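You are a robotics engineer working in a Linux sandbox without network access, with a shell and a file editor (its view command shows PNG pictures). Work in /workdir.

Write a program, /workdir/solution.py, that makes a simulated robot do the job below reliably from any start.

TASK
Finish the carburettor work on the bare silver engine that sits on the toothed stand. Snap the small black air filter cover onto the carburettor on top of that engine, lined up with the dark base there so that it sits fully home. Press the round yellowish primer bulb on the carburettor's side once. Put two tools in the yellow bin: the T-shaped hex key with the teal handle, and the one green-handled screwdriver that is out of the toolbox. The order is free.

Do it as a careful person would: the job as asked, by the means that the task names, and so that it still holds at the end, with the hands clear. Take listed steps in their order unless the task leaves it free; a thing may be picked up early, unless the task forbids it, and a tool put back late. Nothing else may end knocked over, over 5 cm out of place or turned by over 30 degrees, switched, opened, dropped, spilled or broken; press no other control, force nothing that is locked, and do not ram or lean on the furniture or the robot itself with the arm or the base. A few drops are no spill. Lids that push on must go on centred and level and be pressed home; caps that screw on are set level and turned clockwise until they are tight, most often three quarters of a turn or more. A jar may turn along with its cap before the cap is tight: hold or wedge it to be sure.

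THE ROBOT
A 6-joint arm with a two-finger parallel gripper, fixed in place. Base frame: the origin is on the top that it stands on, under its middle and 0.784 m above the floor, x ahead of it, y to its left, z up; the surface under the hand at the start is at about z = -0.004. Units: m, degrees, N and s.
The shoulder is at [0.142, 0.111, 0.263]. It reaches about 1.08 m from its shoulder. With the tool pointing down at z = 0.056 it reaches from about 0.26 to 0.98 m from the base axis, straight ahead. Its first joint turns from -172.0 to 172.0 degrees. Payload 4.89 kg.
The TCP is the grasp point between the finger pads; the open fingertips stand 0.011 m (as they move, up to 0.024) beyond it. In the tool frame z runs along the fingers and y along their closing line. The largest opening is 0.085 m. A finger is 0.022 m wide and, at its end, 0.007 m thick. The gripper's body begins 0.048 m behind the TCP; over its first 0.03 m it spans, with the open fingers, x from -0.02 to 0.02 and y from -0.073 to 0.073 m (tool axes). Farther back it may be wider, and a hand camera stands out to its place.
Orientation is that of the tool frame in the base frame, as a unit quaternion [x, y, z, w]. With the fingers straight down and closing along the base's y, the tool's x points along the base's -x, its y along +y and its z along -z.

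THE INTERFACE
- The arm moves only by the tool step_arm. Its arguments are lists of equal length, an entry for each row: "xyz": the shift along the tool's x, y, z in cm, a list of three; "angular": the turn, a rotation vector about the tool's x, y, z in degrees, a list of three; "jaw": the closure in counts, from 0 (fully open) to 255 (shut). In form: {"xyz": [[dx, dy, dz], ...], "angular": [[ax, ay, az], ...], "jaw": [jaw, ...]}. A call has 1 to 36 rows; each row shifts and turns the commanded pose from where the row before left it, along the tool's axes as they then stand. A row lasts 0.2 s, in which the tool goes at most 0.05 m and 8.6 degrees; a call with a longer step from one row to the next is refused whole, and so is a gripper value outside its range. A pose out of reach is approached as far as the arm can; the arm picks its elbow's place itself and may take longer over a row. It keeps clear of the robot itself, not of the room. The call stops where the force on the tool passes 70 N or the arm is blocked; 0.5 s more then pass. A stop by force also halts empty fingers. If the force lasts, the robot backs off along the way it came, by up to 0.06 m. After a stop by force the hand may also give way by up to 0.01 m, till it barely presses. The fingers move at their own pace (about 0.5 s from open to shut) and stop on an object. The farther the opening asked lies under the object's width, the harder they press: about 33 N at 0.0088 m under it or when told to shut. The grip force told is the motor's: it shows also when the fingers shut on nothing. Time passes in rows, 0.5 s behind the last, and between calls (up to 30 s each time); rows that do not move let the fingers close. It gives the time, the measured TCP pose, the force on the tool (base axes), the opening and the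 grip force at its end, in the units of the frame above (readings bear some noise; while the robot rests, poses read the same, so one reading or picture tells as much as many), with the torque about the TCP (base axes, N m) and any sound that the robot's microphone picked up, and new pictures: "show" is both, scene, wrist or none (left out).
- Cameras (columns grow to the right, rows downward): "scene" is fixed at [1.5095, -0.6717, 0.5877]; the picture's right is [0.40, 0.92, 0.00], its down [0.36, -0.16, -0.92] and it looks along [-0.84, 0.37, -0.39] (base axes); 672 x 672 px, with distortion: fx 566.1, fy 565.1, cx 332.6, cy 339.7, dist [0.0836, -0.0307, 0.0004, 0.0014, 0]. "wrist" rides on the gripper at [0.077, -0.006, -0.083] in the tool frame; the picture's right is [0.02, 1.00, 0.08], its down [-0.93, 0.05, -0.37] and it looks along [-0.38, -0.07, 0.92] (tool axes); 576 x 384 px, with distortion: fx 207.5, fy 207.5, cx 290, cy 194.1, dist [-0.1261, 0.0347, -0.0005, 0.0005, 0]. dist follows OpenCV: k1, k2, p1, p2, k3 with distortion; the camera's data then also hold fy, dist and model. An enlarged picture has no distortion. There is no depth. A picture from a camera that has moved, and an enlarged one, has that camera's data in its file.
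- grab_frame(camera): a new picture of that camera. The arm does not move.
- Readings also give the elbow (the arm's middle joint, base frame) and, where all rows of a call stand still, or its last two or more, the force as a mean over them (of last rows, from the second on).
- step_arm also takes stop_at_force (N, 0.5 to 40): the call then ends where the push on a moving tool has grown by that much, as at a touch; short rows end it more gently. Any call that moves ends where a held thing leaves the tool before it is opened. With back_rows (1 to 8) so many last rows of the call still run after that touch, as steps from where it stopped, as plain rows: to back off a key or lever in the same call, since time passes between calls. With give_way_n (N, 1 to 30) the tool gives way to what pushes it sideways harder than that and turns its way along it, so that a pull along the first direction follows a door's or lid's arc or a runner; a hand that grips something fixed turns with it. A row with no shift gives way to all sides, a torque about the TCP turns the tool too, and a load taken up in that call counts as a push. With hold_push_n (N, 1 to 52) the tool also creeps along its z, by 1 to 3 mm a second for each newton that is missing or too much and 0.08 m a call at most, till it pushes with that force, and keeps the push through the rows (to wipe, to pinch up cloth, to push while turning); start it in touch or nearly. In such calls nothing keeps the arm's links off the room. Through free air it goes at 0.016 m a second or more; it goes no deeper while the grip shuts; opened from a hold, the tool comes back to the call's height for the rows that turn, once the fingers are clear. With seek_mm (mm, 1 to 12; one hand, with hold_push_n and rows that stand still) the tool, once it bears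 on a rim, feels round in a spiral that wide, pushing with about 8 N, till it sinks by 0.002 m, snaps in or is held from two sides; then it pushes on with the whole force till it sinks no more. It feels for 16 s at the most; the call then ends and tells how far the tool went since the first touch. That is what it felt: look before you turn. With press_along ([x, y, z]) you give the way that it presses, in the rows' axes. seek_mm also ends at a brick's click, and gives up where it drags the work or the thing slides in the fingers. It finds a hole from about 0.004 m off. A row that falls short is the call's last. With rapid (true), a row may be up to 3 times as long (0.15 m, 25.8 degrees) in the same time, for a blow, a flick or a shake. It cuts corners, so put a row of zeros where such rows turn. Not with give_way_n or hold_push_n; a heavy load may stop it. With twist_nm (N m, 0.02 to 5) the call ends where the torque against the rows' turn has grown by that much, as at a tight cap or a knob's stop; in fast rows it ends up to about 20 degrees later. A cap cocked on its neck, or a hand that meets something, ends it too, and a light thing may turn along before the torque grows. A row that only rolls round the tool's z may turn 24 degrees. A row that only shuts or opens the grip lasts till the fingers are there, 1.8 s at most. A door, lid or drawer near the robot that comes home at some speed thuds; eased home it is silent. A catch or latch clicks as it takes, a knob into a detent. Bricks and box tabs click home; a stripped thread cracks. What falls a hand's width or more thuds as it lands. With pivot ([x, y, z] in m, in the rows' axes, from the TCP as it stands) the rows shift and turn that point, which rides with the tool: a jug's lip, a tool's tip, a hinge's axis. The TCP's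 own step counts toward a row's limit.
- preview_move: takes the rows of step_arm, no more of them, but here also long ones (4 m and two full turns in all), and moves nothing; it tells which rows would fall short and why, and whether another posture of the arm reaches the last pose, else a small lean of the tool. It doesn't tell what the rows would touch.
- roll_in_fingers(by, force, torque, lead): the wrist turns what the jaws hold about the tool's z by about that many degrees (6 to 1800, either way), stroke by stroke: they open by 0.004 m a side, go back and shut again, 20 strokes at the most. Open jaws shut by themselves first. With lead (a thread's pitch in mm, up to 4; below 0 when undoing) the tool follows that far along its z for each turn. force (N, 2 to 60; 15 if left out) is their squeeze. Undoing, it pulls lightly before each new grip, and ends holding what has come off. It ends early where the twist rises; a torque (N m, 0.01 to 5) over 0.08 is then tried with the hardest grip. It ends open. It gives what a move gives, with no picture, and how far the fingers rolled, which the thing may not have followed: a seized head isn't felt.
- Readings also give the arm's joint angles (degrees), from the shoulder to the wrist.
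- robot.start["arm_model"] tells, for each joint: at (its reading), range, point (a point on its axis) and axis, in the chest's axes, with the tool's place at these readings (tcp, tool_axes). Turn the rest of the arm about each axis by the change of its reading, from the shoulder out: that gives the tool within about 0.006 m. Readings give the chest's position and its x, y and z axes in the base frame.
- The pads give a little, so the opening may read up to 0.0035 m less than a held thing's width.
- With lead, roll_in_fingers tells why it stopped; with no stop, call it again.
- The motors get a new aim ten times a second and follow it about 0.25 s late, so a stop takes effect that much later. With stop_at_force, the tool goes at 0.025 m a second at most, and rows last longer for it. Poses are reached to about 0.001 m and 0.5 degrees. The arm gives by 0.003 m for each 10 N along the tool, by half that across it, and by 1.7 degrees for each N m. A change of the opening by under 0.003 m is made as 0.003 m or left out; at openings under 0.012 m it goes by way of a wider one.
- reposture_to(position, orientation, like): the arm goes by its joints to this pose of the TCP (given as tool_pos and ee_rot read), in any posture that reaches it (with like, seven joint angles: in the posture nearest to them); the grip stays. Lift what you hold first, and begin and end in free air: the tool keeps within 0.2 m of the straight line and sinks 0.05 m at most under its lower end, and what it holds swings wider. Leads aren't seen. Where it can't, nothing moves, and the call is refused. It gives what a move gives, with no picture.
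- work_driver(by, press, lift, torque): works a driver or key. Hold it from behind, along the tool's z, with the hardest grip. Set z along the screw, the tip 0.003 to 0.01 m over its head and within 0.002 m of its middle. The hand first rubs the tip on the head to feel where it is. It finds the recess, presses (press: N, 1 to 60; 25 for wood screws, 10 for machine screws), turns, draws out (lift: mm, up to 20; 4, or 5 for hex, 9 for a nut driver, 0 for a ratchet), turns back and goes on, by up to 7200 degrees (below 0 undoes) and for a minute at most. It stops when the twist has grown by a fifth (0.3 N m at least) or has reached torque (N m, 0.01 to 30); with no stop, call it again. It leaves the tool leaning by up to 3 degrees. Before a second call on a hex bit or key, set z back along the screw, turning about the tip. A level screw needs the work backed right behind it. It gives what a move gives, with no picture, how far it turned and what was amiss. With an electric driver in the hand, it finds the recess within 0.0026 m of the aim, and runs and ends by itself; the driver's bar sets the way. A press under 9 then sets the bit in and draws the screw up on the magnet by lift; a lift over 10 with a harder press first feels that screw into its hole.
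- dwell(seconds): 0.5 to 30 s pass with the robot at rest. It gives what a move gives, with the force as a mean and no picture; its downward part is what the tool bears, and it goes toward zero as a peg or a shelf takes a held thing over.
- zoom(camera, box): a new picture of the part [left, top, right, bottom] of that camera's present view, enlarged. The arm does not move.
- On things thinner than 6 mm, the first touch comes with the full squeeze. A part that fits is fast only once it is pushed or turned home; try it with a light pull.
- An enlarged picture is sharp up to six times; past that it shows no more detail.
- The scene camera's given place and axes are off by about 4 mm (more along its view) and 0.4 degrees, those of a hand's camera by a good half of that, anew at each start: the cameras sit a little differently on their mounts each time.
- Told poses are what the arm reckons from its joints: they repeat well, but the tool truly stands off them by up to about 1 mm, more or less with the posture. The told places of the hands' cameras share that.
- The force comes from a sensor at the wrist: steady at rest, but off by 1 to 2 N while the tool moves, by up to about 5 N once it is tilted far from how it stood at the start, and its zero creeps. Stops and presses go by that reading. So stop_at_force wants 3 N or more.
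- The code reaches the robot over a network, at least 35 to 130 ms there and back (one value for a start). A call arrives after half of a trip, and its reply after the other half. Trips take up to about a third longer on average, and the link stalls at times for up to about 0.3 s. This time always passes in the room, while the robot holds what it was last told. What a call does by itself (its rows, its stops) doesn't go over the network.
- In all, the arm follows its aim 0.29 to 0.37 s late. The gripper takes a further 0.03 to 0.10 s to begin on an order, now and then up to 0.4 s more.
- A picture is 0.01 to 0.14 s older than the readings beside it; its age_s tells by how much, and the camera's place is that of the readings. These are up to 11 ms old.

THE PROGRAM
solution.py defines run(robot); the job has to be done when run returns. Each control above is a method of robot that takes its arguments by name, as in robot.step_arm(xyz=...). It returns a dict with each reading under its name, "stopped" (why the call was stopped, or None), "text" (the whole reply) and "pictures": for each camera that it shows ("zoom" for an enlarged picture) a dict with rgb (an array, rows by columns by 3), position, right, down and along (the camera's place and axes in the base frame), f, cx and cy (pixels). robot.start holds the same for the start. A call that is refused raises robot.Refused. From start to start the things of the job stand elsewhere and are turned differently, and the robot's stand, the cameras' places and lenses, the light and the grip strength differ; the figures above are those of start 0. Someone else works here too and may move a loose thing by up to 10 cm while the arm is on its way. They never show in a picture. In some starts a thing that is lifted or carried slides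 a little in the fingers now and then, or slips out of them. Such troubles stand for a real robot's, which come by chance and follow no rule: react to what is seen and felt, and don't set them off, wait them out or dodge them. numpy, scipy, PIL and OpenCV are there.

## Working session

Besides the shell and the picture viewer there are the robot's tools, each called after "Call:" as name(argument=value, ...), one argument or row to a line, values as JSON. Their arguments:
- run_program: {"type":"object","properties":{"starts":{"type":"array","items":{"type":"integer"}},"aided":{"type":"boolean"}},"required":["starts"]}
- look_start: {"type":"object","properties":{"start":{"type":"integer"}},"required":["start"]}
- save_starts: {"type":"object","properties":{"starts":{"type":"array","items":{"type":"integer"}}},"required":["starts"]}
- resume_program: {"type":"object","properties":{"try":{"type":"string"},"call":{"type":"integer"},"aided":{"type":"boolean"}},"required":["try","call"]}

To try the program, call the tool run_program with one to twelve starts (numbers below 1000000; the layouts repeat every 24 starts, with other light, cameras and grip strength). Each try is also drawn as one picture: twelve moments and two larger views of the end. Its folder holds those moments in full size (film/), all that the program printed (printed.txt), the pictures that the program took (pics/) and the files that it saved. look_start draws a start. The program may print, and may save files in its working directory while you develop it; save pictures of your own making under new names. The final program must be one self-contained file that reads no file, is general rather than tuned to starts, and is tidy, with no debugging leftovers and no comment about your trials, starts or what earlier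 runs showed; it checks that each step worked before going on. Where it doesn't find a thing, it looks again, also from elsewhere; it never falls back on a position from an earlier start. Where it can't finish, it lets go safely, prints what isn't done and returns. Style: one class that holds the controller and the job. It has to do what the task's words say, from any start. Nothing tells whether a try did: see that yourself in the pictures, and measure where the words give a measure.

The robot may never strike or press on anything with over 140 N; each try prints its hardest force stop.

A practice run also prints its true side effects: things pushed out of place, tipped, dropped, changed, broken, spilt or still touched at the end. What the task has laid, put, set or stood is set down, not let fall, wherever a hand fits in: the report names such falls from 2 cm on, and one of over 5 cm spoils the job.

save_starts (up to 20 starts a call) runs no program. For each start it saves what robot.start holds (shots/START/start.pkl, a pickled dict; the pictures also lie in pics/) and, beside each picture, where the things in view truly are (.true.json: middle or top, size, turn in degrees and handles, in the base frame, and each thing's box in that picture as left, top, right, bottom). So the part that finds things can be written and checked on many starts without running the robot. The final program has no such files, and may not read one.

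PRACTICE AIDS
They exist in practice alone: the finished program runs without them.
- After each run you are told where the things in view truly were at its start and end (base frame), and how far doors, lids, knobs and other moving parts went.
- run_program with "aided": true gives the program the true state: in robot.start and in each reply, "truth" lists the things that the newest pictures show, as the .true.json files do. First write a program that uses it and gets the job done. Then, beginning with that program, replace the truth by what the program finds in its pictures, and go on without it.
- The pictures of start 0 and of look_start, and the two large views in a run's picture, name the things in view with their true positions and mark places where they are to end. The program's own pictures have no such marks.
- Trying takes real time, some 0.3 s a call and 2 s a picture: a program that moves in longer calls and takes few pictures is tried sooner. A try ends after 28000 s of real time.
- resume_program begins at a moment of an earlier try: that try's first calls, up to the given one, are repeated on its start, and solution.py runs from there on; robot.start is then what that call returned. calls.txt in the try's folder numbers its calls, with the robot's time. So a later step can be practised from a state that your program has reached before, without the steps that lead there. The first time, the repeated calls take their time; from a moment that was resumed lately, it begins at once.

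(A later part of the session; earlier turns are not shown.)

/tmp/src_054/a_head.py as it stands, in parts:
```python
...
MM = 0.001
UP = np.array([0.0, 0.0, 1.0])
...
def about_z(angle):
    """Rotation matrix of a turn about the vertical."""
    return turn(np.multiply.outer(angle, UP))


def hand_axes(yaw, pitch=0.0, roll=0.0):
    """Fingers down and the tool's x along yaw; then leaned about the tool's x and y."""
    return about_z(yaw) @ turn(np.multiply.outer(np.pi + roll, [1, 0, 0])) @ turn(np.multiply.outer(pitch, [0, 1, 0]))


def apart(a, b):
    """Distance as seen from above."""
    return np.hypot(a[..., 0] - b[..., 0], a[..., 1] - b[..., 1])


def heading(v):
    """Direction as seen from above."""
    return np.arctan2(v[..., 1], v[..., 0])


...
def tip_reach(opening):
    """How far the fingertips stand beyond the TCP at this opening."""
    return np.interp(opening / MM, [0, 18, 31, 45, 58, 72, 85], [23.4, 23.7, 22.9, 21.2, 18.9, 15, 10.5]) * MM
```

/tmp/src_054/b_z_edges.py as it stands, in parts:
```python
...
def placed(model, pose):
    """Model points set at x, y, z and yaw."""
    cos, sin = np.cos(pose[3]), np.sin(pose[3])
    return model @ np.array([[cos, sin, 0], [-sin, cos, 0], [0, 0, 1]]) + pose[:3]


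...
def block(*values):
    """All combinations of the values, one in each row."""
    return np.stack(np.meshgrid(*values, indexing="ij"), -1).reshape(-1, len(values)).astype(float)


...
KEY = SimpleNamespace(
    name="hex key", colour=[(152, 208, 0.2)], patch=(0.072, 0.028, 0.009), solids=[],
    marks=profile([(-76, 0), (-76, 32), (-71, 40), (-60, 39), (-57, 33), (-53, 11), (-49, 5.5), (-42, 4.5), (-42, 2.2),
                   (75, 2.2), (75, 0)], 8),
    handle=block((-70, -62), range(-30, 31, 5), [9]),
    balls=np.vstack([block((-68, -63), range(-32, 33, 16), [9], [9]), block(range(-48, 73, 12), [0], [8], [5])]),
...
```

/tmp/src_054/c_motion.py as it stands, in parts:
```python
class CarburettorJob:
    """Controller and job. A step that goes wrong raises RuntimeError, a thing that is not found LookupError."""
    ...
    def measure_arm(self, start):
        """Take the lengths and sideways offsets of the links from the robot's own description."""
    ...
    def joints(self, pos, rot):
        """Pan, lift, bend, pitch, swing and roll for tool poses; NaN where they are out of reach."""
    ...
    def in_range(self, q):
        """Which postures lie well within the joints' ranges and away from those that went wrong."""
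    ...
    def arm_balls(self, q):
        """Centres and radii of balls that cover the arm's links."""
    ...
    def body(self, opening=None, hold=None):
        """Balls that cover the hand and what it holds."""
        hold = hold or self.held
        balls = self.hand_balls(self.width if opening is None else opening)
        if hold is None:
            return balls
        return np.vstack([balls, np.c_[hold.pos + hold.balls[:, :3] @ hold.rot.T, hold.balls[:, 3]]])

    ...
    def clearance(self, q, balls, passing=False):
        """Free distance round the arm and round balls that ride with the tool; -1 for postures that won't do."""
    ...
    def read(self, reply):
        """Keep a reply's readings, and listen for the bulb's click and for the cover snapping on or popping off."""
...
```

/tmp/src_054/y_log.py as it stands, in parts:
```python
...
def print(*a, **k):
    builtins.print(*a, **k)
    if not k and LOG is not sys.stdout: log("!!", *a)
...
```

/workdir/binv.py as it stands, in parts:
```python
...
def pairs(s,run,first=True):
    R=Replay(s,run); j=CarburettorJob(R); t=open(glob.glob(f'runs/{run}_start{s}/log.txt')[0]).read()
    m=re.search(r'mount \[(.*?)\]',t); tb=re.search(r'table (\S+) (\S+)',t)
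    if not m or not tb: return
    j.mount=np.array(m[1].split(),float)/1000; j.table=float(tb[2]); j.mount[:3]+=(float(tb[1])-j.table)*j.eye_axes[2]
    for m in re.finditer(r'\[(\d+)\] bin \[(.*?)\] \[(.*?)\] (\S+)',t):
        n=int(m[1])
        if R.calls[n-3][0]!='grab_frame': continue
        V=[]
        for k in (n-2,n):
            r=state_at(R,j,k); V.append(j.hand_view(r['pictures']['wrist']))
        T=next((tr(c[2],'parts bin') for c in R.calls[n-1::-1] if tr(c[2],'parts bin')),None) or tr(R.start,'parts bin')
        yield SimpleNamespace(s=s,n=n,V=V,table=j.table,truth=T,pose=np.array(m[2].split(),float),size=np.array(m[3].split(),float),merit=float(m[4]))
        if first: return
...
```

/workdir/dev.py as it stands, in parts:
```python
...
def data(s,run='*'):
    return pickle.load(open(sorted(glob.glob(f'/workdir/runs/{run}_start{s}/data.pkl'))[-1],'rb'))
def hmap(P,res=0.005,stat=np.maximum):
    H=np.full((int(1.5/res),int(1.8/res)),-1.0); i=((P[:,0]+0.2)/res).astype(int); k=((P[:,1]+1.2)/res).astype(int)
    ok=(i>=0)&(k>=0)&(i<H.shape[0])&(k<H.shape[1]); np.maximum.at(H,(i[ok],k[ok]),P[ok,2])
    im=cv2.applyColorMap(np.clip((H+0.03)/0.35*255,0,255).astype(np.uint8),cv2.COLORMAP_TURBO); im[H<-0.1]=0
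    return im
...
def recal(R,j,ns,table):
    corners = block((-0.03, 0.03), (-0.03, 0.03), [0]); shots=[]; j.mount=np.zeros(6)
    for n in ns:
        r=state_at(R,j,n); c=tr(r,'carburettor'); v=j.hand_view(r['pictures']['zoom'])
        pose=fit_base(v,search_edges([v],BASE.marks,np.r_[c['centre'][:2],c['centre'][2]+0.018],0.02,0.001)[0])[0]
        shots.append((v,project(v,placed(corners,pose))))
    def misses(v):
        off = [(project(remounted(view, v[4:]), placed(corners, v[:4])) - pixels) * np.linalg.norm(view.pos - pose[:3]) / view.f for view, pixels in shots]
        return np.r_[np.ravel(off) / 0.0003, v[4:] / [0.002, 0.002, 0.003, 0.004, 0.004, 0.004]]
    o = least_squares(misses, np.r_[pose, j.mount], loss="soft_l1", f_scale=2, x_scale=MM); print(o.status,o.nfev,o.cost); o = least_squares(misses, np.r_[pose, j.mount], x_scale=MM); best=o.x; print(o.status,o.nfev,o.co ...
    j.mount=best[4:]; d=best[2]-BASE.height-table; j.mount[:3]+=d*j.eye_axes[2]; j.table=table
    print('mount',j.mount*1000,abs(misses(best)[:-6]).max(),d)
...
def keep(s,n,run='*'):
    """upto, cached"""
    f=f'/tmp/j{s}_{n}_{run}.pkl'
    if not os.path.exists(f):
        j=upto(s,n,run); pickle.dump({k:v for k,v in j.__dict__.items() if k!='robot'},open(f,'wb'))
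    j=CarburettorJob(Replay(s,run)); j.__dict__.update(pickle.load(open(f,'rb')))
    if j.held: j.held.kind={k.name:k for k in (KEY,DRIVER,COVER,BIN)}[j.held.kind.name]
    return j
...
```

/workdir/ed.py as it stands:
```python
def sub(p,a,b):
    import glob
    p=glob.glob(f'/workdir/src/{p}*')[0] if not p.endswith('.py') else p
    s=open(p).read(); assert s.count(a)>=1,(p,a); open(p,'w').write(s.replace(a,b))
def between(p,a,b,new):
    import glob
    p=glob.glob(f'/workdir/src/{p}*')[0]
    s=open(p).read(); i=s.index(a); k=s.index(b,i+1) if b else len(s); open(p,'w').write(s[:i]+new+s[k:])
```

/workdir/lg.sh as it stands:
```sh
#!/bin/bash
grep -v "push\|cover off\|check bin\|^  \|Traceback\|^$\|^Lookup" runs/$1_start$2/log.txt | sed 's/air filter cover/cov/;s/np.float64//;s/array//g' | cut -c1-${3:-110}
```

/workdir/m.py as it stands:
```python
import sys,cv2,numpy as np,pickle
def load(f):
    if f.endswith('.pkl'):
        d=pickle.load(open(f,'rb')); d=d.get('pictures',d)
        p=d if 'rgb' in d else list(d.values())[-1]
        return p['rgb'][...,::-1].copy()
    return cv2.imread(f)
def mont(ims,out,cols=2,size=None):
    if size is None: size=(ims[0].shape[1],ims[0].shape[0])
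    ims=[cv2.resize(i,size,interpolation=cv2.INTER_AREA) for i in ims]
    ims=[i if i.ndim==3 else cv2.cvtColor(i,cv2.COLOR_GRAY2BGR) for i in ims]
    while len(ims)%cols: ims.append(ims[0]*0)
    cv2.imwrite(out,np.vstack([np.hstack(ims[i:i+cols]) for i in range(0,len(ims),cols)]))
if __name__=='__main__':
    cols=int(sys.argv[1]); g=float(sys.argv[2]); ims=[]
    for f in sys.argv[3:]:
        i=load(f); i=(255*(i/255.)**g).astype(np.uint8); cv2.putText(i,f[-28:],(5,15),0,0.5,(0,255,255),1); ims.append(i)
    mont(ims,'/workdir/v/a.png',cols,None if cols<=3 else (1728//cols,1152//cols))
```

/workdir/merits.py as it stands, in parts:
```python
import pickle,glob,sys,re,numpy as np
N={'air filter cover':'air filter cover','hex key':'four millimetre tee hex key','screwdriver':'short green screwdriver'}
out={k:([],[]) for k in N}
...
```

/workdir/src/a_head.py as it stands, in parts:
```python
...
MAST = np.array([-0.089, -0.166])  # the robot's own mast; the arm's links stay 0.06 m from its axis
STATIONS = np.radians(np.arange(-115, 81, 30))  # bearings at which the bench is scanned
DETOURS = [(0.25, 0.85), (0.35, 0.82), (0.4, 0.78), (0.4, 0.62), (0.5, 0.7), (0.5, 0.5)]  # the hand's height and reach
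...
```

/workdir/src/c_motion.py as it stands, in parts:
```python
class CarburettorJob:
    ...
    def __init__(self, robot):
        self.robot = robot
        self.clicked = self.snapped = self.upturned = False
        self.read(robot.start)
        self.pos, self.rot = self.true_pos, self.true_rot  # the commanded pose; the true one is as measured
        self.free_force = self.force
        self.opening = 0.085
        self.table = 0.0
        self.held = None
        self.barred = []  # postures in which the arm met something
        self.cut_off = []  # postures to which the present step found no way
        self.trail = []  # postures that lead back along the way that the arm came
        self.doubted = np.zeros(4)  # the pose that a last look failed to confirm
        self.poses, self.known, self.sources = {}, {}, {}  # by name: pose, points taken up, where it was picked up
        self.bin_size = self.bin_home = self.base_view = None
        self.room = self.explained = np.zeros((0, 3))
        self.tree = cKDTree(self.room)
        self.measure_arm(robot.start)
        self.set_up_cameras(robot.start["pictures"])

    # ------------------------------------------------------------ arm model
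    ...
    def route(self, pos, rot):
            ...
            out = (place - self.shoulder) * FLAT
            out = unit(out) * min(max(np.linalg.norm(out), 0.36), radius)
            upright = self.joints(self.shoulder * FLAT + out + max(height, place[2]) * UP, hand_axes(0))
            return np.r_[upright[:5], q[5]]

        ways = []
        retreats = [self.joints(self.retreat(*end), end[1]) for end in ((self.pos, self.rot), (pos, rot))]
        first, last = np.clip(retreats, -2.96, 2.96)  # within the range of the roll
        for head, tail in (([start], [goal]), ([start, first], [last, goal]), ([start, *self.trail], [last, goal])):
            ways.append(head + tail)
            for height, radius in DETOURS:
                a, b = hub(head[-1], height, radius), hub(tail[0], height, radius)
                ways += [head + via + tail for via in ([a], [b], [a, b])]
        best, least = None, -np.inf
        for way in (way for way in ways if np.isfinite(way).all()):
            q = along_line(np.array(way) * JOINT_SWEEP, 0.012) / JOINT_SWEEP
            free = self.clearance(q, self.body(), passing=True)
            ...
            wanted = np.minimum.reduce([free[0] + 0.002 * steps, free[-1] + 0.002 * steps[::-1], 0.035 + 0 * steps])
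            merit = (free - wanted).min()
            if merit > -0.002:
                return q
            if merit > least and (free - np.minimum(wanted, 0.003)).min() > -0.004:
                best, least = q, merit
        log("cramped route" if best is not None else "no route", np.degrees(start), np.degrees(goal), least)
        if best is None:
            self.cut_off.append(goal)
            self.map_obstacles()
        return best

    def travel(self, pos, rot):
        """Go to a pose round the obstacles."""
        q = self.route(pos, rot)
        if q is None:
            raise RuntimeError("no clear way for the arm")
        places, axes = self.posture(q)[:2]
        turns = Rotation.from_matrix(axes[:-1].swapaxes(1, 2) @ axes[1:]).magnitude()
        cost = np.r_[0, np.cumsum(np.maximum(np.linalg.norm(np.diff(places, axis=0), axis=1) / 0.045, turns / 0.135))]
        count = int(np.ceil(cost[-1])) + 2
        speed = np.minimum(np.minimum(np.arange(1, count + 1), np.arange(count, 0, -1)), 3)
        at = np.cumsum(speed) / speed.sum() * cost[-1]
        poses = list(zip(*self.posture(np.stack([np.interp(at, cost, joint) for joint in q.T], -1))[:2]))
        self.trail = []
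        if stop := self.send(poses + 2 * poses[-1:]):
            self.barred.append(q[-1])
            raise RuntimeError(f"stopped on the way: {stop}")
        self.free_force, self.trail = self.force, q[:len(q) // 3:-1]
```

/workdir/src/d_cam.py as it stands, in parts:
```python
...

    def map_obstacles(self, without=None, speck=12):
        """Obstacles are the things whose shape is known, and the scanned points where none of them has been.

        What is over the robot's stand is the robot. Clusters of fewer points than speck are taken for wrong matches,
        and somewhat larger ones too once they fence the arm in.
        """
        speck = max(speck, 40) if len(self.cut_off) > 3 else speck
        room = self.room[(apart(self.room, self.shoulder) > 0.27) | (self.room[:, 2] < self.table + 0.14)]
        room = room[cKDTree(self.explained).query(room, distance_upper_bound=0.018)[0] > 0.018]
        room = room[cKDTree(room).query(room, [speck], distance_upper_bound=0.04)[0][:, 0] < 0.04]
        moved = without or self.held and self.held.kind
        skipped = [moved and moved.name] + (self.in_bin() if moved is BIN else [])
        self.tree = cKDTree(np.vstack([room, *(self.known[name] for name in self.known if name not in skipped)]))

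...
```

View /workdir/v/a.png

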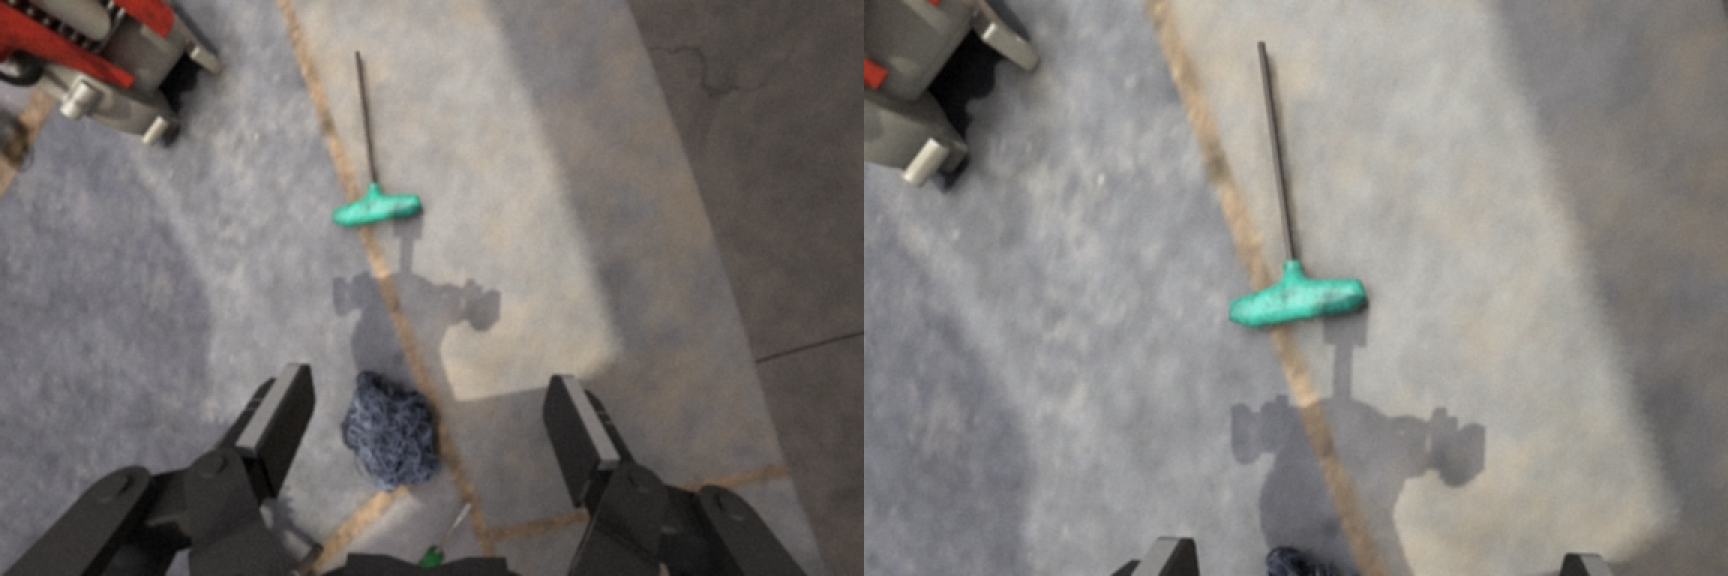

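```bash
cd /workdir && cat > /tmp/t.py <<'EOF'
exec(open('dev.py').read())
j=keep(330,62,'057')
pose=j.poses[KEY.name]
yaw, pitch = np.radians(block(range(0, 360, 10), range(6, 61, 6))).T
rot = hand_axes(yaw, pitch)
pos = np.multiply(KEY.top, MM) - rot @ [-0.011, 0, tip_reach(0)]
P=placed(pos,pose); Rr=about_z(pose[3])@rot
for speck in (12,25,50):
  j.map_obstacles(KEY,speck); print('speck',speck)
  for i in np.flatnonzero(j.in_range(j.joints(P,Rr))):
    out=[]
    for h in (0,0.035,0.07):
        qq=j.joints(P[i]+h*UP,Rr[i])[None]; arm,rad=j.arm_balls(qq); d,k=j.tree.query(arm[0]); b=np.argmin(d-rad)
        out.append((round(d[b]-rad[b]-0.009,3),int(b),j.tree.data[k[b]].round(2)))
    print(np.degrees([yaw[i],pitch[i]]).round(0),*out)
j.map_obstacles(KEY,12)
im=hmap(j.tree.data); cv2.imwrite('v/a.png',cv2.resize(im,None,fx=3,fy=3,interpolation=cv2.INTER_NEAREST))
EOF
python /tmp/t.py | sed 's/np.float64//g;s/array//g'; grep -n "def standing" -B62 -A30 src/b_vision.py
```

```text
speck 12
[30. 42.] ((-0.035), 29, ([-0.08, -0.69,  0.19])) ((-0.045), 30, ([-0.07, -0.71,  0.21])) ((-0.016), 30, ([-0.07, -0.71,  0.21]))
[30. 48.] ((-0.02), 29, ([-0.08, -0.69,  0.19])) ((-0.048), 30, ([-0.08, -0.69,  0.19])) ((-0.038), 31, ([-0.08, -0.71,  0.21]))
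[30. 54.] ((0.001), 29, ([-0.08, -0.69,  0.19])) ((-0.029), 30, ([-0.08, -0.69,  0.19])) ((-0.042), 30, ([-0.08, -0.69,  0.2 ]))
[30. 60.] ((0.026), 29, ([-0.08, -0.69,  0.19])) ((-0.002), 30, ([-0.08, -0.69,  0.19])) ((-0.029), 30, ([-0.08, -0.69,  0.19]))
[40. 42.] ((-0.036), 29, ([-0.08, -0.69,  0.19])) ((-0.033), 30, ([-0.09, -0.7 ,  0.2 ])) ((-0.008), 30, ([-0.08, -0.71,  0.21]))
[40. 48.] ((-0.02), 30, ([-0.11, -0.7 ,  0.19])) ((-0.044), 30, ([-0.11, -0.7 ,  0.19])) ((-0.022), 30, ([-0.09, -0.7 ,  0.2 ]))
[40. 54.] ((0.005), 30, ([-0.11, -0.7 ,  0.19])) ((-0.026), 30, ([-0.11, -0.7 ,  0.19])) ((-0.038), 31, ([-0.11, -0.7 ,  0.19]))
[40. 60.] ((0.031), 29, ([-0.11, -0.7 ,  0.19])) ((0.002), 30, ([-0.11, -0.7 ,  0.19])) ((-0.023), 30, ([-0.11, -0.7 ,  0.19]))
[50. 54.] ((0.01), 29, ([-0.11, -0.7 ,  0.19])) ((-0.015), 30, ([-0.11, -0.7 ,  0.19])) ((-0.017), 30, ([-0.11, -0.7 ,  0.19]))
[50. 60.] ((0.022), 6, ([ 0.03, -0.39,  0.11])) ((0.011), 29, ([-0.11, -0.7 ,  0.19])) ((-0.008), 30, ([-0.11, -0.7 ,  0.19]))
[350.  54.] ((-0.007), 39, ([ 0.15, -0.81,  0.04])) ((0.022), 37, ([ 0.12, -0.84,  0.05])) ((0.024), 39, ([ 0.24, -0.8 ,  0.18]))
speck 25
[30. 42.] ((0.07), 39, ([ 0.12, -0.84,  0.05])) ((0.091), 0, ([ 0.15, -0.26,  0.11])) ((0.103), 0, ([ 0.15, -0.26,  0.11]))
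[30. 48.] ((0.06), 39, ([ 0.11, -0.83,  0.04])) ((0.083), 39, ([ 0.12, -0.84,  0.05])) ((0.106), 0, ([ 0.14, -0.26,  0.11]))
[30. 54.] ((0.05), 39, ([ 0.11, -0.83,  0.04])) ((0.071), 39, ([ 0.12, -0.83,  0.04])) ((0.094), 39, ([ 0.12, -0.84,  0.05]))
[30. 60.] ((0.042), 47, ([ 0.08, -0.89,  0.02])) ((0.06), 39, ([ 0.11, -0.83,  0.04])) ((0.081), 39, ([ 0.12, -0.83,  0.04]))
[40. 42.] ((0.066), 6, ([ 0.07, -0.39,  0.11])) ((0.083), 0, ([ 0.14, -0.26,  0.11])) ((0.096), 0, ([ 0.14, -0.26,  0.11]))
[40. 48.] ((0.072), 0, ([ 0.14, -0.26,  0.11])) ((0.087), 0, ([ 0.14, -0.26,  0.11])) ((0.1), 0, ([ 0.14, -0.26,  0.11]))
[40. 54.] ((0.067), 47, ([ 0.08, -0.89,  0.02])) ((0.084), 0, ([ 0.14, -0.26,  0.11])) ((0.098), 0, ([ 0.14, -0.26,  0.11]))
[40. 60.] ((0.051), 6, ([ 0.05, -0.39,  0.11])) ((0.077), 0, ([ 0.13, -0.26,  0.11])) ((0.092), 0, ([ 0.13, -0.26,  0.11]))
[50. 54.] ((0.042), 6, ([ 0.04, -0.39,  0.11])) ((0.072), 0, ([ 0.13, -0.26,  0.11])) ((0.087), 0, ([ 0.13, -0.26,  0.11]))
[50. 60.] ((0.022), 6, ([ 0.03, -0.39,  0.11])) ((0.06), 6, ([ 0.03, -0.39,  0.11])) ((0.08), 0, ([ 0.13, -0.26,  0.11]))
[350.  54.] ((-0.007), 39, ([ 0.15, -0.81,  0.04])) ((0.022), 37, ([ 0.12, -0.84,  0.05])) ((0.024), 39, ([ 0.24, -0.8 ,  0.18]))
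speck 50
[30. 42.] ((0.07), 39, ([ 0.12, -0.84,  0.05])) ((0.091), 0, ([ 0.15, -0.26,  0.11])) ((0.103), 0, ([ 0.15, -0.26,  0.11]))
[30. 48.] ((0.06), 39, ([ 0.11, -0.83,  0.04])) ((0.083), 39, ([ 0.12, -0.84,  0.05])) ((0.106), 0, ([ 0.14, -0.26,  0.11]))
[30. 54.] ((0.05), 39, ([ 0.11, -0.83,  0.04])) ((0.071), 39, ([ 0.12, -0.83,  0.04])) ((0.094), 39, ([ 0.12, -0.84,  0.05]))
[30. 60.] ((0.042), 47, ([ 0.08, -0.89,  0.02])) ((0.06), 39, ([ 0.11, -0.83,  0.04])) ((0.081), 39, ([ 0.12, -0.83,  0.04]))
[40. 42.] ((0.066), 6, ([ 0.07, -0.39,  0.11])) ((0.083), 0, ([ 0.14, -0.26,  0.11])) ((0.096), 0, ([ 0.14, -0.26,  0.11]))
[40. 48.] ((0.072), 0, ([ 0.14, -0.26,  0.11])) ((0.087), 0, ([ 0.14, -0.26,  0.11])) ((0.1), 0, ([ 0.14, -0.26,  0.11]))
[40. 54.] ((0.067), 47, ([ 0.08, -0.89,  0.02])) ((0.084), 0, ([ 0.14, -0.26,  0.11])) ((0.098), 0, ([ 0.14, -0.26,  0.11]))
[40. 60.] ((0.051), 6, ([ 0.05, -0.39,  0.11])) ((0.077), 0, ([ 0.13, -0.26,  0.11])) ((0.092), 0, ([ 0.13, -0.26,  0.11]))
[50. 54.] ((0.042), 6, ([ 0.04, -0.39,  0.11])) ((0.072), 0, ([ 0.13, -0.26,  0.11])) ((0.087), 0, ([ 0.13, -0.26,  0.11]))
[50. 60.] ((0.022), 6, ([ 0.03, -0.39,  0.11])) ((0.06), 6, ([ 0.03, -0.39,  0.11])) ((0.08), 0, ([ 0.13, -0.26,  0.11]))
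[350.  54.] ((-0.007), 39, ([ 0.15, -0.81,  0.04])) ((0.022), 37, ([ 0.12, -0.84,  0.05])) ((0.024), 39, ([ 0.24, -0.8 ,  0.18]))
37-    flat = (np.asarray(pixels, float) - view.centre) / view.f
38-    return np.concatenate([flat, np.ones_like(flat[..., :1])], -1) @ view.axes.T
39-
40-
41-def on_level(view, pixels, height):
42-    """Where the pixels' rays meet a level plane."""
43-    ray = rays(view, pixels)
44-    return view.pos + ray * (height - view.pos[2]) / np.minimum(ray[..., 2:], -1e-3)
45-
46-
47-def sample(image, pixels, order=cv2.INTER_LINEAR):
48-    """The image at a 2-D array of pixel positions; zero outside it."""
49-    return cv2.remap(image, np.clip(pixels, -9, 9999).astype(np.float32), None, order)
50-
51-
52-def stereo(left, right):
53-    """A depth picture (zero where unknown) from two views a few centimetres apart, with its points."""
54-    base = right.pos - left.pos
55-    x = unit(base)
56-    y = unit(np.cross(left.axes[:, 2], x))
57-    scan = SimpleNamespace(f=left.f, centre=left.centre, pos=left.pos, axes=np.stack([x, y, np.cross(x, y)], 1))
58-    rows, columns = np.indices(left.open.shape)
59-    ray = rays(scan, np.stack([columns, rows], -1))
60-    seen = [project(view, view.pos + ray) for view in (left, right)]
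61-    images = [np.pad(sample(view.rgb, at), ((0, 0), (80, 0), (0, 0))) for view, at in zip((left, right), seen)]
62-    matcher = cv2.StereoSGBM_create(0, 80, 5, P1=300, P2=1500, disp12MaxDiff=1, preFilterCap=63, uniquenessRatio=20,
63-                                    speckleWindowSize=80, speckleRange=1, mode=cv2.STEREO_SGBM_MODE_HH)
64-    shift = matcher.compute(*images)[:, 80:] / 16
65-    free = [sample(view.open, at, cv2.INTER_NEAREST) > 0 for view, at in zip((left, right), seen)]
66-    matches = np.clip(columns - shift, 0, columns).astype(int)
67-    good = (shift > 4) & (columns > shift + 2) & free[0] & free[1][rows, matches]
68-    good &= ndimage.maximum_filter(shift, 3) - ndimage.minimum_filter(np.where(good, shift, 99), 3) < 1.5
69-    scan.depth = np.where(good, left.f * np.linalg.norm(base) / np.maximum(shift, 1), 0).astype(np.float32)
70-    scan.nearest = ndimage.minimum_filter(np.where(good, scan.depth, 9), 3) % 9
71-    scan.points = thinned(left.pos + ray[good] * scan.depth[good, None], 0.008, 3)
72-    scan.noise = 0.008 + 0.07 * ((scan.points - scan.pos) @ scan.axes[:, 2]) ** 2
73-    return scan
74-
75-
76-def thinned(points, cell, least=1):
77-    """The mean point of each cell that holds at least so many points."""
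78-    keys = (np.floor(points / cell).astype(np.int64) + 4096) @ [2 ** 26, 2 ** 13, 1]
79-    _, index, count = np.unique(keys, return_inverse=True, return_counts=True)
80-    means = np.stack([np.bincount(index, column) for column in points.T], -1) / count[:, None]
81-    return means[count >= least]
82-
83-
84-def agreed(points, scans):
85-    """The points that the scans confirm rather than see through; near scans count most."""
86-    votes = np.zeros(len(points))
87-    for scan in scans:
88-        depth = (points - scan.pos) @ scan.axes[:, 2]
89-        pixels = np.round(project(scan, points)).astype(int)
90-        within = (depth > 0.1) & (pixels >= 0).all(1) & (pixels < scan.depth.shape[::-1]).all(1)
91-        column, row = pixels[within].T
92-        depth = depth[within]
93-        slack = 0.008 + 0.07 * depth ** 2
94-        met, passed = abs(scan.depth[row, column] - depth) < slack, scan.nearest[row, column] > depth + 1.5 * slack
95-        votes[within] += (met - 1.5 * passed) / np.maximum(depth, 0.3) ** 2
96-    return points[votes > 0]
97-
98-
99:def standing(scans, table):
100-    """The points of what stands on the bench."""
101-    everything, noise = np.vstack([scan.points for scan in scans]), np.hstack([scan.noise for scan in scans])
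102-    points = agreed(thinned(everything[(everything[:, 2] > table + noise) & (noise < 0.15)], 0.007), scans)
103-    near = cKDTree(everything[:, :2]).query(points[:, :2], 16)[1]
104-    raised = np.average(everything[near, 2] > table + 0.01, weights=noise[near] ** -2, axis=1)
105-    afloat = (points[:, 2] > table + 0.35) & (cKDTree(points).query_ball_point(points, 0.05, return_length=True) < 60)
106-    return points[((raised > 0.7) | (points[:, 2] > table + 0.05)) & ~afloat]
107-
108-
```

Call:
save_starts(
  starts=[1002,1026,1050,1074,1098,1122,1146,1170,1194,1218,1007,1031,1055,1079,1103,1127,1151,1175,1199,1223],
)

```text
shots/1002: start.pkl, pics/000_scene.true.json, pics/000_wrist.true.json
shots/1026: start.pkl, pics/000_scene.true.json, pics/000_wrist.true.json
shots/1050: start.pkl, pics/000_scene.true.json, pics/000_wrist.true.json
shots/1074: start.pkl, pics/000_scene.true.json, pics/000_wrist.true.json
shots/1098: start.pkl, pics/000_scene.true.json, pics/000_wrist.true.json
shots/1122: start.pkl, pics/000_scene.true.json, pics/000_wrist.true.json
shots/1146: start.pkl, pics/000_scene.true.json, pics/000_wrist.true.json
shots/1170: start.pkl, pics/000_scene.true.json, pics/000_wrist.true.json
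shots/1194: start.pkl, pics/000_scene.true.json, pics/000_wrist.true.json
shots/1218: start.pkl, pics/000_scene.true.json, pics/000_wrist.true.json
shots/1007: start.pkl, pics/000_scene.true.json, pics/000_wrist.true.json
shots/1031: start.pkl, pics/000_scene.true.json, pics/000_wrist.true.json
shots/1055: start.pkl, pics/000_scene.true.json, pics/000_wrist.true.json
shots/1079: start.pkl, pics/000_scene.true.json, pics/000_wrist.true.json
shots/1103: start.pkl, pics/000_scene.true.json, pics/000_wrist.true.json
shots/1127: start.pkl, pics/000_scene.true.json, pics/000_wrist.true.json
shots/1151: start.pkl, pics/000_scene.true.json, pics/000_wrist.true.json
shots/1175: start.pkl, pics/000_scene.true.json, pics/000_wrist.true.json
shots/1199: start.pkl, pics/000_scene.true.json, pics/000_wrist.true.json
shots/1223: start.pkl, pics/000_scene.true.json, pics/000_wrist.true.json
```

```bash
cd /workdir && grep -h "shift " runs/04[0-9]_*/printed.txt runs/05[0-9]_*/printed.txt runs/04[0-9]_*/log.txt runs/05[0-9]_*/log.txt 2>/dev/null | sed 's/^\[[0-9]*\] //; s/ \[.*//; s/ (.*//' | sort | uniq -c; cat lg.sh
```

```text
      2 shift air filter cover
     64 shift air filter cover 12
     13 shift hex key 12
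     16 shift yellow bin
     75 shift yellow bin 12
#!/bin/bash
grep -v "push\|cover off\|check bin\|^  \|Traceback\|^$\|^Lookup" runs/$1_start$2/log.txt | sed 's/air filter cover/cov/;s/np.float64//;s/array//g' | cut -c1-${3:-110}
```

Call:
save_starts(
  starts=[1018,1042,1066,1090,1114,1138,1162,1186,1210,1234,1021,1045,1069,1093,1117,1010,1034,1058,1082,1106],
)

```text
shots/1018: start.pkl, pics/000_scene.true.json, pics/000_wrist.true.json
shots/1042: start.pkl, pics/000_scene.true.json, pics/000_wrist.true.json
shots/1066: start.pkl, pics/000_scene.true.json, pics/000_wrist.true.json
shots/1090: start.pkl, pics/000_scene.true.json, pics/000_wrist.true.json
shots/1114: start.pkl, pics/000_scene.true.json, pics/000_wrist.true.json
shots/1138: start.pkl, pics/000_scene.true.json, pics/000_wrist.true.json
shots/1162: start.pkl, pics/000_scene.true.json, pics/000_wrist.true.json
shots/1186: start.pkl, pics/000_scene.true.json, pics/000_wrist.true.json
shots/1210: start.pkl, pics/000_scene.true.json, pics/000_wrist.true.json
shots/1234: start.pkl, pics/000_scene.true.json, pics/000_wrist.true.json
shots/1021: start.pkl, pics/000_scene.true.json, pics/000_wrist.true.json
shots/1045: start.pkl, pics/000_scene.true.json, pics/000_wrist.true.json
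shots/1069: start.pkl, pics/000_scene.true.json, pics/000_wrist.true.json
shots/1093: start.pkl, pics/000_scene.true.json, pics/000_wrist.true.json
shots/1117: start.pkl, pics/000_scene.true.json, pics/000_wrist.true.json
shots/1010: start.pkl, pics/000_scene.true.json, pics/000_wrist.true.json
shots/1034: start.pkl, pics/000_scene.true.json, pics/000_wrist.true.json
shots/1058: start.pkl, pics/000_scene.true.json, pics/000_wrist.true.json
shots/1082: start.pkl, pics/000_scene.true.json, pics/000_wrist.true.json
shots/1106: start.pkl, pics/000_scene.true.json, pics/000_wrist.true.json
```

Call:
save_starts(
  starts=[1009,1013,1014,1015,1019,1023,1027,1033,1037,1038,1039,1043,1047,1051,1247,1271,1295,1319,1343,1367],
)

```text
shots/1009: start.pkl, pics/000_scene.true.json, pics/000_wrist.true.json
shots/1013: start.pkl, pics/000_scene.true.json, pics/000_wrist.true.json
shots/1014: start.pkl, pics/000_scene.true.json, pics/000_wrist.true.json
shots/1015: start.pkl, pics/000_scene.true.json, pics/000_wrist.true.json
shots/1019: start.pkl, pics/000_scene.true.json, pics/000_wrist.true.json
shots/1023: start.pkl, pics/000_scene.true.json, pics/000_wrist.true.json
shots/1027: start.pkl, pics/000_scene.true.json, pics/000_wrist.true.json
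shots/1033: start.pkl, pics/000_scene.true.json, pics/000_wrist.true.json
shots/1037: start.pkl, pics/000_scene.true.json, pics/000_wrist.true.json
shots/1038: start.pkl, pics/000_scene.true.json, pics/000_wrist.true.json
shots/1039: start.pkl, pics/000_scene.true.json, pics/000_wrist.true.json
shots/1043: start.pkl, pics/000_scene.true.json, pics/000_wrist.true.json
shots/1047: start.pkl, pics/000_scene.true.json, pics/000_wrist.true.json
shots/1051: start.pkl, pics/000_scene.true.json, pics/000_wrist.true.json
shots/1247: start.pkl, pics/000_scene.true.json, pics/000_wrist.true.json
shots/1271: start.pkl, pics/000_scene.true.json, pics/000_wrist.true.json
shots/1295: start.pkl, pics/000_scene.true.json, pics/000_wrist.true.json
shots/1319: start.pkl, pics/000_scene.true.json, pics/000_wrist.true.json
shots/1343: start.pkl, pics/000_scene.true.json, pics/000_wrist.true.json
shots/1367: start.pkl, pics/000_scene.true.json, pics/000_wrist.true.json
```

```bash
cd /workdir && cat > st.py <<'EOF'
exec(open('dev.py').read())
import glob,json
rows=[]
S={}
for f in glob.glob('shots/*/start.pkl'):
    n=int(f.split('/')[1]); s=pickle.load(open(f,'rb'))
    T=json.load(open(f.replace('start.pkl','pics/000_scene.true.json'))); T=T if isinstance(T,list) else T.get('things',T)
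    S[n]=(s,T)
for n in sorted(S,key=lambda n:(n%24,n)):
    s,T=S[n]
    if n<1000: continue
    jj=CarburettorJob(SimpleNamespace(start=s)); q=jj.joints(jj.pos,jj.rot); out=''
    for nm,off in (('hex key',-66),('short green',-35),('parts bin',0),('carburettor',0),('air filter cover',0)):
        for t in T:
            if t['name'].endswith(nm) or t['name'].startswith(nm) and nm=='short green':
                c=np.array(t.get('centre',t.get('middle'))); y=np.radians(t.get('turn',t.get('yaw_deg',t.get('turn_deg',0))) or 0)
                h=c+off*MM*np.array([np.cos(y),np.sin(y),0]); out+=f' {nm[:5]} r{apart(c,jj.shoulder):.2f}/{apart(h,jj.shoulder):.2f} b{np.degrees(heading(c-jj.shoulder)):.0f}'
    print(n%24,n, np.degrees(q[:3]).round(0), jj.pos[2].round(2), jj.clearance(q[None],jj.body(),True).round(3),out)
print(T[0].keys())
EOF
python st.py
```

```text
1 1009 [-82.  93.  90.] 0.47 [0.04]  hex k r0.74/0.68 b10 short r0.82/0.79 b-15 parts r0.84/0.84 b-31 carbu r0.44/0.44 b-24
1 1033 [-1. 95. 98.] 0.42 [0.04]  hex k r0.74/0.68 b10 short r0.82/0.79 b-15 parts r0.84/0.84 b-31 carbu r0.44/0.44 b-24
2 1010 [-80. 103.  95.] 0.49 [0.04]  hex k r0.71/0.64 b8 short r0.94/0.91 b-14 parts r0.98/0.98 b-33 carbu r0.48/0.48 b-16
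2 1034 [-16.  96.  98.] 0.43 [0.04]  hex k r0.71/0.64 b8 short r0.94/0.91 b-14 parts r0.98/0.98 b-33 carbu r0.47/0.47 b-16
2 1058 [-49.  84.  84.] 0.44 [0.04]  hex k r0.71/0.64 b8 short r0.94/0.91 b-14 parts r0.98/0.98 b-33 carbu r0.48/0.48 b-16
2 1082 [ 0. 94. 93.] 0.45 [0.04]  hex k r0.71/0.64 b8 short r0.94/0.91 b-14 parts r0.98/0.98 b-33 carbu r0.48/0.48 b-16
2 1106 [-55.  99. 102.] 0.42 [0.04]  hex k r0.71/0.64 b8 short r0.94/0.91 b-14 parts r0.98/0.98 b-33 carbu r0.48/0.48 b-16 air f r0.44/0.44 b-42
5 1013 [-78.  87.  85.] 0.46 [0.04]  hex k r0.91/0.87 b-54 short r0.57/0.54 b-34 parts r0.44/0.44 b-58 carbu r0.67/0.67 b-19
5 1037 [-40. 107.  99.] 0.48 [0.04]  hex k r0.91/0.87 b-54 short r0.57/0.54 b-34 parts r0.44/0.44 b-58 carbu r0.67/0.67 b-19
6 1014 [-56.  97.  93.] 0.47 [0.04]  hex k r0.76/0.69 b7 short r0.64/0.62 b-48 parts r0.97/0.97 b-37 carbu r0.46/0.46 b-35
6 1038 [-49.  84.  84.] 0.44 [0.04]  hex k r0.76/0.69 b7 short r0.64/0.62 b-48 parts r0.97/0.97 b-37 carbu r0.46/0.46 b-35
7 1015 [ -2. 102.  95.] 0.48 [0.04]  hex k r0.61/0.54 b7 short r0.83/0.79 b-13 parts r0.95/0.95 b-45 carbu r0.46/0.46 b-27
7 1039 [  7. 107. 109.] 0.42 [0.04]  hex k r0.61/0.54 b7 short r0.83/0.79 b-13 parts r0.95/0.95 b-45 carbu r0.46/0.46 b-27
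10 1018 [-108.   91.   93.] 0.44 [-0.006]  hex k r1.07/1.06 b-84 short r0.50/0.49 b-76 parts r0.50/0.50 b-89 carbu r0.71/0.71 b-60
10 1042 [-110.   48.   39.] 0.4 [-0.001]  hex k r1.07/1.06 b-84 short r0.50/0.49 b-76 parts r0.50/0.50 b-89 carbu r0.71/0.71 b-60
10 1066 [-113.   82.   78.] 0.47 [-0.021]  hex k r1.07/1.06 b-84 short r0.50/0.49 b-76 parts r0.50/0.50 b-89 carbu r0.71/0.71 b-60
10 1090 [-113.   90.   84.] 0.49 [-0.023]  hex k r1.07/1.06 b-84 short r0.50/0.49 b-76 parts r0.50/0.50 b-89 carbu r0.71/0.71 b-60
10 1114 [-100.   84.   84.] 0.44 [0.025]  hex k r1.07/1.06 b-84 short r0.50/0.49 b-76 parts r0.50/0.50 b-89 carbu r0.71/0.71 b-60
10 1138 [-75.  94.  83.] 0.52 [0.04]  hex k r1.07/1.06 b-84 short r0.50/0.49 b-76 parts r0.50/0.50 b-89 carbu r0.71/0.71 b-60
10 1162 [-55.  86.  89.] 0.42 [0.04]  hex k r1.07/1.06 b-84 short r0.50/0.49 b-76 parts r0.50/0.50 b-89 carbu r0.71/0.71 b-60
10 1186 [-70. 100.  89.] 0.51 [0.04]  hex k r1.07/1.06 b-84 short r0.50/0.49 b-76 parts r0.50/0.50 b-89 carbu r0.71/0.71 b-60
10 1210 [-74.  80.  81.] 0.44 [0.04]  hex k r1.07/1.06 b-84 short r0.50/0.49 b-76 parts r0.50/0.50 b-89 carbu r0.71/0.71 b-60
10 1234 [-40.  87.  91.] 0.42 [0.04]  hex k r1.07/1.06 b-84 short r0.50/0.49 b-76 parts r0.50/0.50 b-89 carbu r0.71/0.71 b-60
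11 1019 [-75.  92.  96.] 0.41 [0.04]  hex k r0.77/0.71 b12 short r0.89/0.86 b-17 parts r0.97/0.97 b-32 carbu r0.50/0.50 b-23
11 1043 [-31.  84.  85.] 0.44 [0.04]  hex k r0.77/0.71 b12 short r0.89/0.86 b-17 parts r0.97/0.97 b-31 carbu r0.50/0.50 b-23
13 1021 [-8. 81. 85.] 0.42 [0.04]  hex k r1.01/0.94 b-4 short r0.68/0.64 b-5 parts r0.46/0.46 b-6 carbu r0.88/0.88 b24
13 1045 [ 30. 105.  99.] 0.47 [0.006]  hex k r1.01/0.94 b-4 short r0.68/0.64 b-5 parts r0.46/0.46 b-6 carbu r0.88/0.88 b24
13 1069 [ 27. 102.  90.] 0.52 [0.03]  hex k r1.01/0.94 b-4 short r0.68/0.64 b-5 parts r0.46/0.46 b-6 carbu r0.88/0.88 b24
13 1093 [14. 94. 83.] 0.52 [0.04]  hex k r1.01/0.94 b-4 short r0.68/0.64 b-5 parts r0.46/0.46 b-6 carbu r0.88/0.88 b24
13 1117 [-48.  98. 102.] 0.41 [0.04]  hex k r1.01/0.94 b-4 short r0.68/0.64 b-5 parts r0.46/0.46 b-6 carbu r0.88/0.88 b24
15 1023 [-45.  94.  92.] 0.46 [0.04]  hex k r1.00/0.95 b-41 short r0.78/0.75 b-38 parts r0.45/0.45 b-42 carbu r0.85/0.85 b-14
15 1047 [-47. 104. 105.] 0.43 [0.04]  hex k r1.00/0.95 b-41 short r0.78/0.75 b-38 parts r0.45/0.45 b-42 carbu r0.85/0.85 b-14
18 1002 [-111.   48.   40.] 0.39 [-0.004]  hex k r1.11/1.11 b-91 short r0.74/0.73 b-83 parts r0.33/0.33 b-83 carbu r0.86/0.86 b-70
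18 1026 [-96. 100.  92.] 0.49 [0.036]  hex k r1.11/1.11 b-91 short r0.74/0.73 b-83 parts r0.33/0.33 b-83 carbu r0.86/0.86 b-70
18 1050 [-112.   48.   40.] 0.39 [-0.007]  hex k r1.11/1.11 b-91 short r0.74/0.73 b-83 parts r0.33/0.33 b-83 carbu r0.86/0.86 b-70
18 1074 [-111.   82.   86.] 0.41 [-0.014]  hex k r1.11/1.11 b-91 short r0.74/0.73 b-83 parts r0.33/0.33 b-83 carbu r0.86/0.86 b-70
18 1098 [-59. 102.  98.] 0.47 [0.04]  hex k r1.11/1.11 b-91 short r0.74/0.73 b-83 parts r0.33/0.33 b-83 carbu r0.86/0.86 b-70
18 1122 [-110.   48.   40.] 0.39 [-0.002]  hex k r1.11/1.11 b-91 short r0.74/0.73 b-83 parts r0.33/0.33 b-83 carbu r0.86/0.86 b-70
18 1146 [-14.  84.  95.] 0.37 [0.04]  hex k r1.11/1.11 b-91 short r0.74/0.73 b-83 parts r0.33/0.33 b-83 carbu r0.86/0.86 b-70
18 1170 [-49.  85.  81.] 0.47 [0.04]  hex k r1.11/1.11 b-91 short r0.74/0.73 b-83 parts r0.33/0.33 b-83 carbu r0.86/0.86 b-70
18 1194 [-99.  96.  88.] 0.5 [0.028]  hex k r1.11/1.11 b-91 short r0.74/0.73 b-83 parts r0.33/0.33 b-83 carbu r0.86/0.86 b-70
18 1218 [-110.   82.   80.] 0.46 [-0.013]  hex k r1.11/1.11 b-91 short r0.74/0.73 b-83 parts r0.33/0.33 b-83 carbu r0.86/0.86 b-70
19 1027 [-37.  96.  96.] 0.44 [0.04]  hex k r0.96/0.92 b-46 short r0.72/0.70 b-51 parts r0.40/0.40 b-50 carbu r0.84/0.84 b-21
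19 1051 [-89.  97.  94.] 0.47 [0.04]  hex k r0.96/0.92 b-46 short r0.72/0.70 b-51 parts r0.40/0.40 b-51 carbu r0.83/0.83 b-21
23 1007 [-113.   88.   92.] 0.42 [-0.022]  hex k r0.29/0.27 b-64 short r0.58/0.56 b-57 parts r1.02/1.02 b-55 carbu r0.77/0.77 b-86
23 1031 [-79.  99.  89.] 0.51 [0.04]  hex k r0.29/0.27 b-64 short r0.58/0.56 b-57 parts r1.02/1.02 b-55 carbu r0.77/0.77 b-86
23 1055 [-116.   46.   37.] 0.4 [-0.016]  hex k r0.29/0.27 b-64 short r0.58/0.56 b-57 parts r1.02/1.02 b-55 carbu r0.77/0.77 b-86
23 1079 [-58.  85.  88.] 0.42 [0.04]  hex k r0.29/0.27 b-64 short r0.58/0.56 b-57 parts r1.02/1.02 b-55 carbu r0.77/0.77 b-86
23 1103 [-49.  90.  84.] 0.48 [0.04]  hex k r0.29/0.27 b-64 short r0.58/0.56 b-57 parts r1.02/1.02 b-55 carbu r0.77/0.77 b-86
23 1127 [-54. 100.  91.] 0.5 [0.04]  hex k r0.29/0.27 b-64 short r0.58/0.56 b-57 parts r1.02/1.02 b-55 carbu r0.77/0.77 b-86
23 1151 [-70.  88.  82.] 0.49 [0.04]  hex k r0.29/0.27 b-64 short r0.58/0.56 b-57 parts r1.02/1.02 b-55 carbu r0.77/0.77 b-86
23 1175 [-114.   82.   85.] 0.42 [-0.027]  hex k r0.29/0.27 b-64 short r0.58/0.56 b-57 parts r1.02/1.02 b-55 carbu r0.77/0.77 b-86
23 1199 [-114.   81.   70.] 0.52 [-0.028]  hex k r0.29/0.27 b-64 short r0.58/0.56 b-57 parts r1.02/1.02 b-55 carbu r0.77/0.77 b-86
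23 1223 [-102.   96.   89.] 0.49 [0.015]  hex k r0.29/0.27 b-64 short r0.58/0.56 b-57 parts r1.02/1.02 b-55 carbu r0.77/0.77 b-86
23 1247 [-16.  85.  95.] 0.37 [0.04]  hex k r0.29/0.27 b-64 short r0.58/0.56 b-57 parts r1.02/1.02 b-55 carbu r0.77/0.77 b-86
23 1271 [-109.   83.   85.] 0.42 [-0.009]  hex k r0.29/0.27 b-64 short r0.58/0.56 b-57 parts r1.02/1.02 b-55 carbu r0.77/0.77 b-86
23 1295 [-53.  92.  93.] 0.44 [0.04]  hex k r0.29/0.27 b-64 short r0.58/0.56 b-57 parts r1.02/1.02 b-55 carbu r0.77/0.77 b-86
23 1319 [-115.   94.   89.] 0.48 [-0.031]  hex k r0.29/0.27 b-64 short r0.58/0.56 b-57 parts r1.02/1.02 b-55 carbu r0.77/0.77 b-86
23 1343 [-122.   42.   23.] 0.43 [-0.014]  hex k r0.29/0.27 b-64 short r0.58/0.56 b-57 parts r1.02/1.02 b-55 carbu r0.77/0.77 b-86
23 1367 [-16.  85.  95.] 0.37 [0.04]  hex k r0.29/0.27 b-64 short r0.58/0.56 b-57 parts r1.02/1.02 b-55 carbu r0.77/0.77 b-86
dict_keys(['name', 'centre', 'size', 'yaw', 'tilt', 'foot_top_z', 'box'])
```

```bash
cd /workdir && cat ed.py && python - <<'EOF'
from ed import *
sub('c_', '''        self.trail = []  # postures that lead back along the way that the arm came
''', '''        self.speck = SPECK
''')
sub('c_', '''        self.measure_arm(robot.start)
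''', '''        self.measure_arm(robot.start)
        self.way_out = [self.joints(self.pos, self.rot) + OFF_MAST]  # later on, back along the way that the arm came
''')
sub('c_', '[start, *self.trail]', '[start, *self.way_out]')
sub('c_', '''        self.trail = []
''', '''        self.way_out = []
''')
sub('c_', 'self.free_force, self.trail = ', 'self.free_force, self.way_out = ')
sub('c_', '''            self.cut_off.append(goal)
            self.map_obstacles()
''', '''            self.cut_off.append(goal)
            if len(self.cut_off) > 2:
                self.thin_map()
''')
sub('a_', '''STATIONS = ''', '''OFF_MAST = np.array([0.5, 0, 0, 0, 0, 0])  # a turn of the joints that leads away from the mast
SPECK = 12  # clusters of fewer scanned points are wrong matches
STATIONS = ''')
between('d_', '''    def map_obstacles(self, without=None, speck=12):''', '''        room = self.room[(apart(self.room, self.shoulder) > 0.27)''', '''    def map_obstacles(self, without=None):
        """Obstacles are the things whose shape is known, and the scanned points where none of them has been.

        What is over the robot's stand is the robot.
        """
''')
EOF
grep -n "def map_obstacles" -A16 src/d_cam.py
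```

```text
def sub(p,a,b):
    import glob
    p=glob.glob(f'/workdir/src/{p}*')[0] if not p.endswith('.py') else p
    s=open(p).read(); assert s.count(a)>=1,(p,a); open(p,'w').write(s.replace(a,b))
def between(p,a,b,new):
    import glob
    p=glob.glob(f'/workdir/src/{p}*')[0]
    s=open(p).read(); i=s.index(a); k=s.index(b,i+1) if b else len(s); open(p,'w').write(s[:i]+new+s[k:])
121:    def map_obstacles(self, without=None):
122-        """Obstacles are the things whose shape is known, and the scanned points where none of them has been.
123-
124-        What is over the robot's stand is the robot.
125-        """
126-        room = self.room[(apart(self.room, self.shoulder) > 0.27) | (self.room[:, 2] < self.table + 0.14)]
127-        room = room[cKDTree(self.explained).query(room, distance_upper_bound=0.018)[0] > 0.018]
128-        room = room[cKDTree(room).query(room, [speck], distance_upper_bound=0.04)[0][:, 0] < 0.04]
129-        moved = without or self.held and self.held.kind
130-        skipped = [moved and moved.name] + (self.in_bin() if moved is BIN else [])
131-        self.tree = cKDTree(np.vstack([room, *(self.known[name] for name in self.known if name not in skipped)]))
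132-
133-    def in_bin(self):
134-        """The names of the tools that lie in the bin."""
135-        return [name for name in (KEY.name, DRIVER.name) if name in self.known and self.over_bin(self.poses[name])]
136-
137-    def over_bin(self, spot):
```

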